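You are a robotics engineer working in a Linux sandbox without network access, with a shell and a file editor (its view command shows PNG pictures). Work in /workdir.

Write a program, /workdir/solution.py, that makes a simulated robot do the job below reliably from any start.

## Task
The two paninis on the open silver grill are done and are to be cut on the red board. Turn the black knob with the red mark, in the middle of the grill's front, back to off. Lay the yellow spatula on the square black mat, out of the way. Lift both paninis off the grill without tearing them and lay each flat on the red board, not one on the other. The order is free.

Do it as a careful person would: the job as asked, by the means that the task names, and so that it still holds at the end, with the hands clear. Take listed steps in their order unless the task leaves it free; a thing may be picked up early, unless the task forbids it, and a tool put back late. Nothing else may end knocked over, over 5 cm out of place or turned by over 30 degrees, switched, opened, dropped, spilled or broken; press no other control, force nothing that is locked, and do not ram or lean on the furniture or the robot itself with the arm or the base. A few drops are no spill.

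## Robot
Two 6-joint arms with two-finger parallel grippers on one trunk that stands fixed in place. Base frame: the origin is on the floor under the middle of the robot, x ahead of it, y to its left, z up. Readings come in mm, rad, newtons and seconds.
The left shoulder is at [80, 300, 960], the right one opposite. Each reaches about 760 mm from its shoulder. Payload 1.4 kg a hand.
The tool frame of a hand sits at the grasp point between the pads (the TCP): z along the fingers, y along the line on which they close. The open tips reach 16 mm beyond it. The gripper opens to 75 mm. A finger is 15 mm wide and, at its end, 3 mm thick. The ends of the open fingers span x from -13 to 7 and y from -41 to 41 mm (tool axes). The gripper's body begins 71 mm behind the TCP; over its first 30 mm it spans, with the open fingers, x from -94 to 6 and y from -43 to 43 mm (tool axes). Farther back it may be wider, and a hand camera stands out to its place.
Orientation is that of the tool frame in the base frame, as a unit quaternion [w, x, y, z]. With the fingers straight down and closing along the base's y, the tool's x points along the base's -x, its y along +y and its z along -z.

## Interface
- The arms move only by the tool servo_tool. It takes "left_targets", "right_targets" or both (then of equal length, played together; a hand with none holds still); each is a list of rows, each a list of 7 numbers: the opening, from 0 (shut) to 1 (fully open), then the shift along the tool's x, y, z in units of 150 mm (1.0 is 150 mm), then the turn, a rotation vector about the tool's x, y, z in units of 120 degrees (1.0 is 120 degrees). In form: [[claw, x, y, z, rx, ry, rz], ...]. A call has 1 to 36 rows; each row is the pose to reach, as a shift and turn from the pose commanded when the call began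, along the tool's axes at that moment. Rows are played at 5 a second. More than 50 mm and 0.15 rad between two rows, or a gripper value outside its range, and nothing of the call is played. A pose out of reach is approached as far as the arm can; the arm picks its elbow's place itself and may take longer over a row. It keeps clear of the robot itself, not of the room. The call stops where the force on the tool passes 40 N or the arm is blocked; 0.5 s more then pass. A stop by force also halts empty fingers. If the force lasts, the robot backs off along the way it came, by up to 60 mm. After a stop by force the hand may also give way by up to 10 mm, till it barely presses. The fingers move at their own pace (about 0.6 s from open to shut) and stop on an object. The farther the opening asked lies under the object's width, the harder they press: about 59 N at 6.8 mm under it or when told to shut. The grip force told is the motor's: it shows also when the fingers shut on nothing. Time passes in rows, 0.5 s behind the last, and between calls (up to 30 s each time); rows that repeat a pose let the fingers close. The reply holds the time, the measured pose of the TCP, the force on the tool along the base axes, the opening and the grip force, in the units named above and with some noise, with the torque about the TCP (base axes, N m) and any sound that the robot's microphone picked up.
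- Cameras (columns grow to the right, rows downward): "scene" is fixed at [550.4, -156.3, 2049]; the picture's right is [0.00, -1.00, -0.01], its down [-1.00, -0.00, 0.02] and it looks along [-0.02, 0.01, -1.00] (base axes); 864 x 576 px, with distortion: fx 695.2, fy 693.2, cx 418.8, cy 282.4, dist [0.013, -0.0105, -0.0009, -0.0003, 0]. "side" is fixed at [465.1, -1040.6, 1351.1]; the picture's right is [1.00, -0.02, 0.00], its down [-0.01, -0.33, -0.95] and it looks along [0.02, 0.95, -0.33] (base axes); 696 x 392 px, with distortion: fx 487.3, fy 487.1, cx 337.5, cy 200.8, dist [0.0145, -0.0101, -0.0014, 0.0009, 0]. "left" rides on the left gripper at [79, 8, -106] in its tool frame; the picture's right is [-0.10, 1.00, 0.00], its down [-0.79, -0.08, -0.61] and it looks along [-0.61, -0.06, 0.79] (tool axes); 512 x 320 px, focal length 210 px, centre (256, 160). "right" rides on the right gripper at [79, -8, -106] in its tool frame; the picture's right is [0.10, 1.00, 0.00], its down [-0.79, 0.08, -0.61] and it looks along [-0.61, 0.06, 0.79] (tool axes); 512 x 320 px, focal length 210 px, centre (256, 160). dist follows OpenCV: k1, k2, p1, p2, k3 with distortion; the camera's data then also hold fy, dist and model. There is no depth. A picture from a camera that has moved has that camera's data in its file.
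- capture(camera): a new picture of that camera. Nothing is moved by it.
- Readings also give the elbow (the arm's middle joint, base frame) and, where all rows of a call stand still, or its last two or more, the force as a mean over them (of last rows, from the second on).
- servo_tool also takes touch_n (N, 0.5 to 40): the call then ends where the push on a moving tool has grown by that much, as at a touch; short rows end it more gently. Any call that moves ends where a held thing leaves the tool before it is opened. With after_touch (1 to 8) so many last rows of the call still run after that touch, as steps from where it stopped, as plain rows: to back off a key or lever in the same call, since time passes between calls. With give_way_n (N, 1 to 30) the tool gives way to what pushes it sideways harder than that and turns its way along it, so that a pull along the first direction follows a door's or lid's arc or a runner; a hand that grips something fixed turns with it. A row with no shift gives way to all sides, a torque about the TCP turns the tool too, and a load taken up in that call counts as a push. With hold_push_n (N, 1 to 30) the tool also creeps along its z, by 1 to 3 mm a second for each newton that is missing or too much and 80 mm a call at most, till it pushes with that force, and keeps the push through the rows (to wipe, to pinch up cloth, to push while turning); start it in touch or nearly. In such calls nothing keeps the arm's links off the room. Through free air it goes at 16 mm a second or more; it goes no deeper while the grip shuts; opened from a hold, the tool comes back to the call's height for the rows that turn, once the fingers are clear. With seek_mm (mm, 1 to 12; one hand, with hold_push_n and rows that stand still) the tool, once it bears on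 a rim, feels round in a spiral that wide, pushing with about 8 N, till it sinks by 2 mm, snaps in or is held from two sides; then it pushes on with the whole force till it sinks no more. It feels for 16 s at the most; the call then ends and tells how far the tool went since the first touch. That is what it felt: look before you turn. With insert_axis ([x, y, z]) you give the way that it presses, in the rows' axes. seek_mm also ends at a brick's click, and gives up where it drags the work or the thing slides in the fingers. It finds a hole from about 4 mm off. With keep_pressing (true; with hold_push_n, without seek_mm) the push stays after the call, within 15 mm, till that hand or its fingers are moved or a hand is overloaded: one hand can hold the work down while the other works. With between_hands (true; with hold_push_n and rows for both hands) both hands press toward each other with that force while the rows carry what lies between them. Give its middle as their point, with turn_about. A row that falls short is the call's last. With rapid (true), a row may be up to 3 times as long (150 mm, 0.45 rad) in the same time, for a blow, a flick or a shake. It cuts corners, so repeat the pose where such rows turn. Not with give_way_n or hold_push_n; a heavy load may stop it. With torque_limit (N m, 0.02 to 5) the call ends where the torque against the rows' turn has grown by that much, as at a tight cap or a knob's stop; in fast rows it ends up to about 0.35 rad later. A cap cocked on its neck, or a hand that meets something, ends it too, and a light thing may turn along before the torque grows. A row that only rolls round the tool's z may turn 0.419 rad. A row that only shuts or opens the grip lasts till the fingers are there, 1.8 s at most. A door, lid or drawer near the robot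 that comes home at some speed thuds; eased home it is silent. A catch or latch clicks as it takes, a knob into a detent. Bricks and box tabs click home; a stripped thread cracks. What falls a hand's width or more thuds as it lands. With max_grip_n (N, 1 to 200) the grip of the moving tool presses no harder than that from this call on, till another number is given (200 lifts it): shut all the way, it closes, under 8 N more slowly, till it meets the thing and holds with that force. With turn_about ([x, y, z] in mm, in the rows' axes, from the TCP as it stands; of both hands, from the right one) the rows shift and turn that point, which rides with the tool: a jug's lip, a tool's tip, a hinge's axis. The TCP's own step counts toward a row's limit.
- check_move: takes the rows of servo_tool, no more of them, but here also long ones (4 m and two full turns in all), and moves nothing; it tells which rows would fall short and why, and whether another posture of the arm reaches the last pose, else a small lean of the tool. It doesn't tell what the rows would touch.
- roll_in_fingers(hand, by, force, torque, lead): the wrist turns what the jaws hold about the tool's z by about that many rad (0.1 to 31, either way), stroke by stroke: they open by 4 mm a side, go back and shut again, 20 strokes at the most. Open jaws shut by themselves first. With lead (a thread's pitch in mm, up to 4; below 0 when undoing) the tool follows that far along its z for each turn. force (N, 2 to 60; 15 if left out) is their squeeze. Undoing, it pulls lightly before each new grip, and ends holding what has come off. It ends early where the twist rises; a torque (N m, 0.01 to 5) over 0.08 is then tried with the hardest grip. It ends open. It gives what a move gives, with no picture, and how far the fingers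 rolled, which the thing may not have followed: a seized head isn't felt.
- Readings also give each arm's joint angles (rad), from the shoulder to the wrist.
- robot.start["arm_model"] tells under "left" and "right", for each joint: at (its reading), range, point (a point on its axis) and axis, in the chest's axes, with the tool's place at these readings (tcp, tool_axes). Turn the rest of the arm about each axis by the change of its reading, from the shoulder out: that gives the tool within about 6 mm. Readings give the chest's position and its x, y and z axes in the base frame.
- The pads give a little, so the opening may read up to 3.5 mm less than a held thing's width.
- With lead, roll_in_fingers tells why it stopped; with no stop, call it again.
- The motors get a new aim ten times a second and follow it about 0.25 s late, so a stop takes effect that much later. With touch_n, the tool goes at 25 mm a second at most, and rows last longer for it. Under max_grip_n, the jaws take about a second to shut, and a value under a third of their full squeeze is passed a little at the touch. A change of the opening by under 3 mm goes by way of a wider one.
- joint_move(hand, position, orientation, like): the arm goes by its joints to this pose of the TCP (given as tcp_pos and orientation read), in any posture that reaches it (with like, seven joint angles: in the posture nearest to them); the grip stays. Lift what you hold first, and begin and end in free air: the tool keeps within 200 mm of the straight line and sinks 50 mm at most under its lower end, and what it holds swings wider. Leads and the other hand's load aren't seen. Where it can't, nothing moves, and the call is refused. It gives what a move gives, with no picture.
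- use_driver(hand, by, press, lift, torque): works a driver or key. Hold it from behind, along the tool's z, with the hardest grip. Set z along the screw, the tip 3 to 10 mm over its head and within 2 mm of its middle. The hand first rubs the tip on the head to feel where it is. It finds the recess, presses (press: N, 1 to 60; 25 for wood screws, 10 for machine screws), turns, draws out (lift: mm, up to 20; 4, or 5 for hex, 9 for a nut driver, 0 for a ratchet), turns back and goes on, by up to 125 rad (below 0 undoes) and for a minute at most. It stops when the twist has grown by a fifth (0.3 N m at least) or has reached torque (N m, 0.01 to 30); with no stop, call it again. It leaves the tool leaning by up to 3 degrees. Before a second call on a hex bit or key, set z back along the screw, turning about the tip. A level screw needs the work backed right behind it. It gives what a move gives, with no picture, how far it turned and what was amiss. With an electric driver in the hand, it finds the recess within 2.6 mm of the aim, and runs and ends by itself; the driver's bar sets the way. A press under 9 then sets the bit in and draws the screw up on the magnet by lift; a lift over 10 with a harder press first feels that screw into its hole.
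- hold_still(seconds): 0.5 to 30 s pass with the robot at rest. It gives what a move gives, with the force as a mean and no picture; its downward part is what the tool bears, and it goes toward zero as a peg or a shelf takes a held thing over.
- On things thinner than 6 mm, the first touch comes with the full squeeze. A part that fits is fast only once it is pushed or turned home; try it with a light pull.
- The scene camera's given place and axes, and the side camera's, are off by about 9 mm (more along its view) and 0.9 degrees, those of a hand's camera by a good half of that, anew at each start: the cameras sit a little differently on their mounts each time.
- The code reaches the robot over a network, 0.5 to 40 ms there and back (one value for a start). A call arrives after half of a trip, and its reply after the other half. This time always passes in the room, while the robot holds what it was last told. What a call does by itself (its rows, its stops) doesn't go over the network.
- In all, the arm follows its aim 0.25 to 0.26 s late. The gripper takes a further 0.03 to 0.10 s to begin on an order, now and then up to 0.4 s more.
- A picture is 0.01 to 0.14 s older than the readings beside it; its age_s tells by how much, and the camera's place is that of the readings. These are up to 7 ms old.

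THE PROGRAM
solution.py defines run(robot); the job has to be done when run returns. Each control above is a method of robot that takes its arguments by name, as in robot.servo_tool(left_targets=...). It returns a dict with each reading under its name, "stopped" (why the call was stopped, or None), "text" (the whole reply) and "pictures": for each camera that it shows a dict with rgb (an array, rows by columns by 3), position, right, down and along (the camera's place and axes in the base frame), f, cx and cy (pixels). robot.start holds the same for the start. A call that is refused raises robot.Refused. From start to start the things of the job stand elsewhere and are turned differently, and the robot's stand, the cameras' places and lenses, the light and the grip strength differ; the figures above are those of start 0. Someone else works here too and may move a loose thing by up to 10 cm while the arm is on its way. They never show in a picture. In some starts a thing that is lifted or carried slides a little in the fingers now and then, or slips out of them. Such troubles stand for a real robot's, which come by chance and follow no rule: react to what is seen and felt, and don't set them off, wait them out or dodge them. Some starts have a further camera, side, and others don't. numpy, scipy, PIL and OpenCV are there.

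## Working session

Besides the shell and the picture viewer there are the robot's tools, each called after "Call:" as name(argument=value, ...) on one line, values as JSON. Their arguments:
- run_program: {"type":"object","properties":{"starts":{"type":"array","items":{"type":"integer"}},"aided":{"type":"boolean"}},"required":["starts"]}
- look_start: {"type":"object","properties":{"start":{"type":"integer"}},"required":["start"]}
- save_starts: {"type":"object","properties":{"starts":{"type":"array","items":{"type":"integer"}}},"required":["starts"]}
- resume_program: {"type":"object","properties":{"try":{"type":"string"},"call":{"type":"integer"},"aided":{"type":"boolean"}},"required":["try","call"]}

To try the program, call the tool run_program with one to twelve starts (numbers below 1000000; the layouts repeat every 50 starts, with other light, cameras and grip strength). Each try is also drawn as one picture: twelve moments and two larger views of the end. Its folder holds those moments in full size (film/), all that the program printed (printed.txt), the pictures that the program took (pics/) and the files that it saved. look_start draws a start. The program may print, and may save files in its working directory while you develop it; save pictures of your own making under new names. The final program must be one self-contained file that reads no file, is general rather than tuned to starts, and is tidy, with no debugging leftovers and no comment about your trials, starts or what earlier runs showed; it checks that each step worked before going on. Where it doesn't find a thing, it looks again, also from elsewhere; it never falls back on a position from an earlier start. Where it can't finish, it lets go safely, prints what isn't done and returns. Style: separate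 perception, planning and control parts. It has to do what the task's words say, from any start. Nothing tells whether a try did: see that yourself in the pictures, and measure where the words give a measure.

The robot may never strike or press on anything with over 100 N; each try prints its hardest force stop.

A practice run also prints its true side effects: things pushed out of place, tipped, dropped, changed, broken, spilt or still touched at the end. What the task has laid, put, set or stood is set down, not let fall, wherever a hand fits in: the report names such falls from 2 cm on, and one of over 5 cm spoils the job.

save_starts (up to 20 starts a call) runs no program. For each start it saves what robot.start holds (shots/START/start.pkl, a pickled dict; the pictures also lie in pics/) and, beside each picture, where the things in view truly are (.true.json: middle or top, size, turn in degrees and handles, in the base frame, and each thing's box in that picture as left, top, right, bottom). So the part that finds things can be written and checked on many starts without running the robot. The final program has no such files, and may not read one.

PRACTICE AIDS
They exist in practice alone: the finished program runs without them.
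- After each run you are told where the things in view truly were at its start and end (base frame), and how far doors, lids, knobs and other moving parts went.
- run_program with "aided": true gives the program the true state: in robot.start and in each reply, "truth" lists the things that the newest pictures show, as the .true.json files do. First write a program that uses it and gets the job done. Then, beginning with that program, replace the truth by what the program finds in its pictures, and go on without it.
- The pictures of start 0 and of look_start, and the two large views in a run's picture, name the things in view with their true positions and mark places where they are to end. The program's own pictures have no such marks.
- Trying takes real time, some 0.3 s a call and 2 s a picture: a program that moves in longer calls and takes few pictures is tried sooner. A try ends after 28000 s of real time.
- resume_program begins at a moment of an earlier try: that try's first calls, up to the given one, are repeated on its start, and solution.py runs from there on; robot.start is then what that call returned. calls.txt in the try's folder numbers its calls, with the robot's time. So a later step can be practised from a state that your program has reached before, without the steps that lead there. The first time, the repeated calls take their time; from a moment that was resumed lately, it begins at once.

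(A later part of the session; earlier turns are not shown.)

```bash
cd /workdir; cat src/b_see.py src/e_arm.py
```

```text
# ======================================================================================
# Perception: pictures, colours and contours
# ======================================================================================

WARM_WHITE = np.array([210.0, 193.0, 166.0])


def ramp(values, low, high):
    return np.clip((values - low) / (high - low), 0, 1).astype(np.float32)


def disc(size):
    return cv2.getStructuringElement(cv2.MORPH_ELLIPSE, (size, size))


def sample(image, pixels):
    pixels = pixels.astype(np.float32)
    return cv2.remap(image, pixels[..., 0], pixels[..., 1], cv2.INTER_LINEAR)


def counter_colour(pixels):
    """The colour of the pale counter among these pixels, which serves as white.

    Too much light clips red first and blue last, so the hue comes from the pixels that are
    not clipped and the brightness from the blue of them all.
    """
    pixels = pixels.reshape(-1, 3).astype(float)
    top = pixels.max(axis=1)
    pale = (pixels.min(axis=1) > 0.55 * top) & (top > 0.7 * np.percentile(top, 90))
    unclipped = pale & (top < 250) & (top >= np.median(np.where(top < 250, top, 0)))
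    hue = np.median(pixels[unclipped], axis=0) if unclipped.sum() > 30 else WARM_WHITE
    lit = pale & (top >= np.median(top))
    return hue * max(np.median(pixels[lit, 2]) / hue[2], 1) if lit.any() else hue


class View:
    """One picture with its camera, and maps from 0 to 1 of the colours that matter."""

    def __init__(self, picture, mount_shift=(0.0, 0.0, 0.0)):
        self.rgb = np.asarray(picture["rgb"])
        axes = np.array([picture["right"], picture["down"], picture["along"]], float).T
        self.pose = Pose(np.asarray(picture["position"], float) + axes @ mount_shift, axes)
        self.focal = np.array([picture["f"], picture.get("fy", picture["f"])], float)
        self.centre = np.array([picture["cx"], picture["cy"]], float)
        self.dist = np.asarray(picture.get("dist", np.zeros(5)), float)
        self.visible = np.ones(self.rgb.shape[:2], np.float32)
        self.light = self.yellowness = self.redness = None

    def balance(self, white):
        """Work out the colours, given what white looks like in this picture.

        Clipped channels are raised again, so that white stays white and bread stays warm,
        and narrow bleached stripes take the colour of what lies on both sides of them.
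        """
        r, g, b = np.moveaxis(self.rgb / white, 2, 0)
        r_clipped, g_clipped, _ = np.moveaxis(ramp(self.rgb.astype(float), 244, 252), 2, 0)
        g = g + g_clipped * np.maximum(b + np.clip(2.2 * (g - b), 0, 0.42 * b) - g, 0)
        r = r + r_clipped * np.maximum(g + np.clip(0.35 * (g - b), 0, 0.1 * g) - r, 0)
        total = r + g + b + 0.15

        def tint(difference):
            share = cv2.GaussianBlur(difference / total, (0, 0), 0.6)
            filled = cv2.morphologyEx(share, cv2.MORPH_CLOSE, disc(13))
            return share + g_clipped * (filled - share)

        self.light = (total / 3 - 0.05).astype(np.float32)
        self.yellowness, self.redness = tint(g - b), tint(r - g)
        return self

    @property
    def dark(self):
        """On a log scale, so that an edge is as strong in shadow as in full light."""
        shade = ramp(np.log(self.light + 0.02), np.log(1.1), np.log(0.25))
        return shade * ramp(self.redness, 0.16, 0.1)

    @property
    def red(self):
        return ramp(self.redness, 0.08, 0.16) * ramp(self.yellowness, 0.06, 0.03)

    @property
    def yellow(self):
        return ramp(self.yellowness - 0.5 * self.redness, 0.1, 0.17)

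    @property
    def crumb(self):
        """The toasted face of a panini, without its browner crust."""
        return (ramp(self.yellowness, 0.04, 0.07) * ramp(self.yellowness, 0.2, 0.15)
                * ramp(self.redness, 0.12, 0.08) * ramp(self.light, 0.25, 0.4))

    @property
    def bread(self):
        """All of a panini: face, crust and filling."""
        return (ramp(self.yellowness + self.redness, 0.05, 0.12) * ramp(self.light, 0.08, 0.2)
                * (1 - self.red * ramp(self.redness, 0.15, 0.2)))

    def project(self, points):
        local = self.pose.local(points)
        x, y = np.moveaxis(local[..., :2] / np.maximum(local[..., 2:], 1.0), -1, 0)
        k1, k2, p1, p2, k3 = self.dist
        r2 = np.minimum(x * x + y * y, 4.0)
        gain = 1 + r2 * (k1 + r2 * (k2 + r2 * k3))
        bent = np.stack([x * gain + 2 * p1 * x * y + p2 * (r2 + 2 * x * x),
                         y * gain + 2 * p2 * x * y + p1 * (r2 + 2 * y * y)], axis=-1)
        return bent * self.focal + self.centre


class Grid:
    """The working part of the counter as seen from straight above: rows are x, columns y."""

    LOW, HIGH = np.array([200.0, -900.0]), np.array([900.0, 600.0])

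    def __init__(self, view, z, step):
        self.step = step
        x, y = np.meshgrid(*map(np.arange, self.LOW, self.HIGH, (step, step)), indexing="ij")
        self.points = np.stack([x, y, np.full_like(x, z)], axis=-1)
        self.pixels = view.project(self.points)

    def warp(self, image):
        return sample(image, self.pixels)

    def place(self, cells):
        """Base x and y of (column, row) cells."""
        return self.LOW + self.step * np.asarray(cells, float)[..., ::-1]


def outward_normals(pixels):
    along = unit(np.roll(pixels, -1, axis=0) - np.roll(pixels, 1, axis=0))
    winding = np.sign(cv2.contourArea(pixels.astype(np.float32), oriented=True))
    return winding * along[:, ::-1] * [1, -1]


def traced(*outlines):
    """Contour of a thin thing: its outlines themselves, with their normals in the picture."""
    def contour(view, pose):
        normals = [outward_normals(view.project(pose.apply(outline))) for outline in outlines]
        return np.vstack(outlines), np.vstack(normals)
    return contour


def silhouette(solid):
    """Contour of a convex thing, given by points on its surface."""
    def contour(view, pose):
        pixels = view.project(pose.apply(solid))
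        hull = cv2.convexHull(pixels.astype(np.float32), returnPoints=False)[:, 0]
        rim = resample(np.column_stack([10 * pixels, solid])[hull], 80)
        return traced(rim[:, 2:])(view, pose)
    return contour


def find_edges(view, image, pixels, normals, reach):
    """Along each normal: offset and strength of the best step down, and whether it is in sight."""
    offsets = np.arange(-reach - 1.5, reach + 1.6, 0.5)
    line = pixels[:, None] + offsets[:, None] * normals[:, None]
    values, clear = sample(image, line), sample(view.visible, line) > 0.9
    steps = (values[:, :-6] - values[:, 6:]) * clear[:, :-6] * clear[:, 6:]
    offsets = offsets[3:-3]
    best = offsets[np.argmax(steps * np.exp(-0.5 * (offsets / reach) ** 2), axis=1)]
    near = np.maximum(steps, 0) ** 2 * (np.abs(offsets - best[:, None]) <= 2) + 1e-9
    strength = np.sqrt(near.max(axis=1))
    return (near * offsets).sum(axis=1) / near.sum(axis=1), strength, clear[:, len(clear[0]) // 2]


def fit_contour(view, image, contour, pose, spread, reaches, start=None):
    """Move a pose until the thing's contour lies on the edges of a colour map.

    spread holds the expected errors of the pose: shifts in mm, then turns in degrees,
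    along the base axes.  reaches tells how many pixels far each round seeks the edges.
    Returns the pose and the share of the visible contour that fits.
    """
    spread = np.array(spread, float) * np.r_[1, 1, 1, np.radians([1, 1, 1])]

    def moved(x):
        return Pose(pose.p + (x * spread)[:3], rot((x * spread)[3:]) @ pose.R)

    start = start or pose
    x = np.r_[start.p - pose.p, rotvec(start.R @ pose.R.T)] / np.where(spread > 0, spread, np.inf)
    for reach in reaches:
        points, normals = contour(view, moved(x))
        pixels = view.project(moved(x).apply(points))
        offsets, strength, seen = find_edges(view, image, pixels, normals, reach)
        nudged = np.array([view.project(moved(x + e).apply(points)) for e in 0.01 * np.eye(6)])
        slopes = ((nudged - pixels) * normals).sum(axis=2).T / 0.01
        trust = ramp(strength, 0.1, 0.5) * 41 / len(points)
        step = np.zeros(6)
        for width in (reach, reach / 2, max(reach / 4, 1.0)):
            misses = offsets - slopes @ step
            weights = trust / (1 + (misses / width) ** 2) ** 2
            step = np.linalg.solve(slopes.T @ (weights[:, None] * slopes) + np.eye(6),
                                   slopes.T @ (weights * offsets) - x)
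        x = x + step
    fits = (strength > 0.2) & (np.abs(misses) < 2.0)
    return moved(x), fits.sum() / max(seen.sum(), 0.4 * len(seen))


def search_contour(view, image, contour, guess, spread, shifts, favoured=lambda pose: False):
    """The best fit from first guesses that are shifted across the view by these lengths."""
    fit = partial(fit_contour, view, image, contour, guess, spread)
    fits = [fit((12, 8, 5, 3), guess.shifted(view.pose.R[:, :2] @ shift))
            for shift in itertools.product(shifts, shifts)]
    best, _ = max(fits, key=lambda result: result[1] + 0.3 * favoured(result[0]))
    return fit((5, 3, 3), best)


# ======================================================================================
# Perception: mapping the counter from above
# ======================================================================================

def overhead_view(picture, advance=0.0):
    """advance: how much farther along its view the camera truly sits."""
    view = View(picture, (0.0, 0.0, advance))
    return view.balance(counter_colour(Grid(view, COUNTER_Z, 8.0).warp(view.rgb)[15:-12]))


def overhead_advance(view):
    """The camera's error along its view, from the size at which it shows the board."""
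    board = find_board(view, height_spread=25.0)
    return 0.0 if board is None else float((board.p[2] - BOARD_Z) / -view.pose.R[2, 2])


def shape_peaks(view, image, outline, z, period, band):
    """The poses at which a shape lying at height z best matches a colour map, with their scores."""
    grid = Grid(view, z + outline[:, 2].mean(), 4.0)
    half = int((np.linalg.norm(outline[:, :2], axis=1).max() + band) / grid.step) + 2
    plan = cv2.copyMakeBorder(grid.warp(image), half, half, half, half, cv2.BORDER_REPLICATE)
    brush = disc(2 * int(band / grid.step) + 1)
    peaks = []
    for yaw in np.arange(-period / 2, period / 2, 3.0):
        shape = np.zeros((2 * half + 1,) * 2, np.uint8)
        corners = (outline @ turn(UP, yaw).T)[:, 1::-1] / grid.step + half
        cv2.fillPoly(shape, [np.round(corners * 16).astype(np.int32)], 1, shift=4)
        inner, outer = shape - cv2.erode(shape, brush), cv2.dilate(shape, brush) - shape
        template = (inner / inner.sum() - outer / outer.sum()).astype(np.float32)
        _, score, _, cell = cv2.minMaxLoc(cv2.matchTemplate(plan, template, cv2.TM_CCORR))
        peaks.append((score, Pose.flat(*grid.place(cell), z, yaw)))
    return sorted(peaks, key=lambda peak: -peak[0])[:12]


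def find_flat(view, image, outlines, z, period, band, height_spread=0.0):
    """Search the counter for a thing that has one of these outlines; its pose, or None.

    It looks the same every period degrees, and stands out over a band that wide on its rim.
    """
    spread = (10, 10, height_spread, 0, 0, 4)
    fits = [(*fit_contour(view, image, traced(outline), pose, spread, (8, 5, 3)), score)
            for outline in outlines
            for score, pose in shape_peaks(view, image, outline, z, period, band)]
    pose, share, score = max(fits, key=lambda fit: fit[1] + fit[2])
    if DEBUG: find_flat.last = (share, score, np.argmax([f[1] + f[2] for f in fits]) // 12)
    return pose if share > 0.5 and score > 0.2 else None


def find_board(view, height_spread=0.0):
    return find_flat(view, view.red, [rectangle(BOARD_SIZE)], BOARD_Z, 180, 28, height_spread)


def find_plate(view):
    return find_flat(view, view.dark, [rectangle(PLATE_SIZE)], PLATE_Z, 180, 24)


def find_mat(view, plate):
    """The grill's plate is as black and almost as large, so it is blotted out first."""
    dark = view.dark
    if plate:
        blot = view.project(plate.apply(0.8 * rectangle(PLATE_SIZE)))
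        cv2.fillPoly(dark, [blot.astype(np.int32)], 0)
    pose = find_flat(view, dark, [rectangle(MAT_SIZE)], MAT_Z, 180, 28)
    return None if plate and pose and pose.gap(plate)[0] < 250 else pose


def find_spatula(view, scene):
    outlines = [lie.apply(SPATULA_OUTLINE) for lie in SPATULA_LIES]
    pose = find_flat(view, view.yellow, outlines, MAT_Z, 360, 12)
    return pose and scene.rested(pose)


def find_paninis(view, scene):
    """Each toasted face of the right size, at the height of a panini on what lies under it."""
    grid = Grid(view, PLATE_Z, 1.5)
    faces = (cv2.GaussianBlur(grid.warp(view.crumb), (0, 0), 1.0) > 0.5).astype(np.uint8)
    faces = cv2.morphologyEx(faces, cv2.MORPH_CLOSE, np.ones((2, 2), np.uint8))
    faces = cv2.morphologyEx(faces, cv2.MORPH_OPEN, disc(21))
    eye, paninis = view.pose.p, []
    for contour in cv2.findContours(faces, cv2.RETR_EXTERNAL, cv2.CHAIN_APPROX_NONE)[0]:
        rays = np.insert(grid.place(contour[:, 0]), 2, PLATE_Z, axis=1) - eye
        floor = PLATE_Z
        for _ in range(3):
            top = eye + rays * (floor + PANINI_THICKNESS - eye[2]) / rays[:, 2:]
            floor = scene.support(top.mean(axis=0, keepdims=True))[0]
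        m = cv2.moments(top[:, :2].astype(np.float32))
        if not 4500 < m["m00"] < 13000:
            continue
        yaw = np.degrees(np.arctan2(2 * m["mu11"], m["mu20"] - m["mu02"])) / 2
        pose = Pose.flat(m["m10"] / m["m00"], m["m01"] / m["m00"], floor, yaw)
        outline = resample(pose.local(top) * [1, 1, 0], 192).reshape(48, 4, 3).mean(axis=1)
        paninis.append(Panini(pose, outline))
    return paninis


def read_scene(scene, view):
    """Add to a scene what it lacks and this view shows steeply enough to tell its place."""
    def steep(pose):
        return pose if pose and unit(view.pose.p - pose.p)[2] > 0.65 else None

    plate = scene.plate or steep(find_plate(view))
    scene = replace(scene, plate=plate, board=scene.board or steep(find_board(view)),
                    mat=scene.mat or steep(find_mat(view, plate)))
    paninis = tuple(panini for panini in find_paninis(view, scene) if steep(panini.pose)
                    and all(panini.pose.gap(known.pose)[0] > 60 for known in scene.paninis))
    return replace(scene, spatula=scene.spatula or steep(find_spatula(view, scene)),
                   paninis=(scene.paninis + paninis)[:2])


def follow_surfaces(scene, view):
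    """The same scene, unless the view shows that the board or the mat has been moved."""
    def moved(old, new):
        return (old and new and old.gap(new)[0] < 200
                and (old.gap(new)[0] > 15 or abs(wrap(new.yaw - old.yaw, 90)) > 6))

    board, mat = find_board(view), find_mat(view, scene.plate)
    if DEBUG: print("   hover", board and (board.p - scene.board.p), mat and (mat.p - scene.mat.p))
    if moved(scene.board, board):
        spin = Pose.flat(0, 0, 0, wrap(board.yaw - scene.board.yaw, 180))
        carried = spin.shifted(board.p - spin.apply(scene.board.p))
        scene = replace(scene, board=board, paninis=tuple(
            replace(panini, pose=carried @ panini.pose) if panini.pose.p[2] < PLATE_Z else panini
            for panini in scene.paninis))
    return replace(scene, mat=mat) if moved(scene.mat, mat) else scene


# ======================================================================================
# Control: one arm
# ======================================================================================

FAST, CAREFUL, SLOW = 1.0, 0.55, 0.2        # shares of the longest step that a row may take
ROW_LIMITS = np.array([47.0, 8.0])          # mm and degrees
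ROWS_PER_CALL = 36
NO_TRIM = Pose(np.zeros(3), np.eye(3))


class Trouble(Exception):
    """A step did not work; the job lets go, looks again and carries on."""


def paced(way, speed):
    """Rows along a list of poses that start and end gently."""
    gaps = np.array([a.gap(b) for a, b in zip(way, way[1:])])
    effort = np.r_[0, np.cumsum((gaps / ROW_LIMITS).max(axis=1) / speed + 1e-6)]
    t = np.linspace(0, 1, int(1.4 * effort[-1]) + 2)[1:]
    eased = t - 0.4 * np.sin(2 * np.pi * t) / (2 * np.pi)
    marks = np.interp(eased * effort[-1], effort, range(len(way)))
    legs = np.minimum(marks.astype(int), len(way) - 2)
    return [way[leg].toward(way[leg + 1], mark - leg) for leg, mark in zip(legs, marks)]


class Arm:
    """Moves a hand to poses as they are read, making up for the friction of its soft joints."""

    def __init__(self, robot, hand):
        self.robot, self.hand, self.reply = robot, hand, robot.start
        self.kinematics = Kinematics(robot.start, hand)
        self.camera = HandCamera(robot.start["pictures"][hand], self.pose, self.width)
        self.home = home_pose(hand)
        self.opening = MAX_OPENING      # asked of the fingers from the next move on
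        self.taken_at = None            # where the hand took what it holds
        self.target = self.pose         # where the hand should be
        self.command = self.pose        # what the robot was last told
        self.trim = NO_TRIM             # from the one to the other
        self.adrift = False             # whether the command is only known roughly

    @property
    def pose(self):
        w, x, y, z = self.reply[f"{self.hand}_orientation"]
        return Pose(np.array(self.reply[f"{self.hand}_tcp_pos"], float),
                    Rotation.from_quat([x, y, z, w]).as_matrix())

    @property
    def width(self):
        return self.reply[f"{self.hand}_gripper_width"]

    @property
    def holding(self):
        return self.taken_at is not None and self.width > 6

    @property
    def parked(self):
        return self.target.gap(self.home)[0] < 30

    def _row(self, command):
        step = self.command.inverse() @ command
        return [self.opening / MAX_OPENING, *step.p / 150, *rotvec(step.R) / np.radians(120)]

    def _play(self, poses, **options):
        commands = [Pose(pose.p + self.trim.p, self.trim.R @ pose.R) for pose in poses]
        lead_in = int(np.max(self.command.gap(commands[0]) / ROW_LIMITS))
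        shares = np.arange(1, lead_in + 1) / (lead_in + 1)
        commands[:0] = [self.command.toward(commands[0], share) for share in shares]
        self.target = poses[-1]
        for first in range(0, len(commands), ROWS_PER_CALL):
            part = commands[first:first + ROWS_PER_CALL]
            rows = np.array([self._row(command) for command in part]).tolist()
            try:
                self.reply = self.robot.servo_tool(**{f"{self.hand}_targets": rows}, **options)
            except self.robot.Refused as refusal:
                self._give_up(f"a move was refused: {refusal}")
            self.command = part[-1]
            if DEBUG: self.report(len(rows))
            self._check_arrival()

    def _check_arrival(self):
        stopped = self.reply["stopped"] or ""
        aim = Pose(self.command.p - self.trim.p, self.trim.R.T @ self.command.R)
        distance, angle = self.pose.gap(aim)
        if "left the tool" in stopped:
            self.taken_at = None
        if stopped or "out of reach" in self.reply["text"]:
            self.command, self.trim, self.adrift = self.pose, NO_TRIM, True
        if stopped or distance > 35 or angle > 12:
            self._give_up(stopped or f"the {self.hand} hand fell short of its aim")

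    def _give_up(self, reason):
        self.target, self.trim = self.pose, NO_TRIM
        raise Trouble(reason)

    def anchor(self):
        """After a move that was cut short, tell the robot anew where the hand belongs."""
        if self.adrift:
            x, y, z, w = Rotation.from_matrix(self.target.R).as_quat().tolist()
            with suppress(self.robot.Refused):
                self.reply = self.robot.joint_move(
                    hand=self.hand, position=self.target.p.tolist(), orientation=[w, x, y, z],
                    like=list(self.reply[f"{self.hand}_joint angles"]))
                self.command, self.trim, self.adrift = self.target, NO_TRIM, False
                if DEBUG: self.report(0)

    def follow(self, *legs, speed=CAREFUL):
        """Each leg is a list of poses; the hand slows down between legs."""
        rows, start = [], self.target
        for leg in legs:
            rows += paced([start] + leg, speed)
            start = leg[-1]
        self._play(rows)

    def move(self, *goals, speed=CAREFUL):
        self.follow(*[[goal] for goal in goals], speed=speed)

    def travel(self, goal, obstacles, load=None):
        """Go to a pose over the obstacles; load is the shape of what is held."""
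        shape = np.vstack([hand_body(self.hand), finger_tips(MAX_OPENING)])
        margins, speed = ((25, 25), (12, 12)), FAST
        if load is not None:
            shape, margins, speed = np.vstack([shape, load]), ((25, 5), (15, 5), (5, 5)), CAREFUL
        for pair in margins:
            if route := plan_route(self.kinematics, self.target, goal, shape, obstacles, *pair):
                self.trim = NO_TRIM
                self.follow(route, speed=speed)
                return
        raise Trouble(f"the {self.hand} arm finds no free way")

    def lift(self, goal):
        """Friction works the other way now, so the trim of the way down is dropped."""
        self.trim = NO_TRIM
        self.move(self.kinematics.drawn_in(goal, 16), speed=SLOW)

    def withdraw(self):
        """Draw the fingers back and up, which also bends a stretched arm."""
        with suppress(Trouble):
            self.move(self.kinematics.drawn_in(self.target.advanced(-35).shifted(20 * UP), 25))

    def settle(self, tolerance, rounds=2):
        """Shift the command until the reading matches the target, in mm and in degrees."""
        for _ in range(rounds):
            if max(self.pose.gap(self.target)) < tolerance:
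                return
            shift = np.clip(self.target.p - self.pose.p, -12, 12)
            spin = np.clip(rotvec(self.target.R @ self.pose.R.T), -0.05, 0.05)
            self.trim = Pose(np.clip(self.trim.p + shift, -22, 22), rot(spin) @ self.trim.R)
            self._play([self.target])

    def relax(self):
        """Aim at where the hand is, so that it no longer leans on what it touches."""
        self.target, self.trim = self.pose, NO_TRIM
        self._play([self.target])

    def shut(self, force):
        """Close the fingers with that force; returns how wide the held thing is."""
        self.opening = 0.0
        for _ in range(3):
            with suppress(Trouble):
                self._play([self.target] * 2, max_grip_n=force)
                if self.reply[f"{self.hand}_grasp_force"] > 0.5 * force:
                    break
        self.taken_at = self.pose
        return self.width

    def open(self, opening=MAX_OPENING):
        self.opening, self.taken_at = opening, None
        self._play([self.target])

    def look(self):
        picture = self.robot.capture(camera=self.hand)["pictures"][self.hand]
        return self.camera.view(picture, self.pose, self.width)
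```

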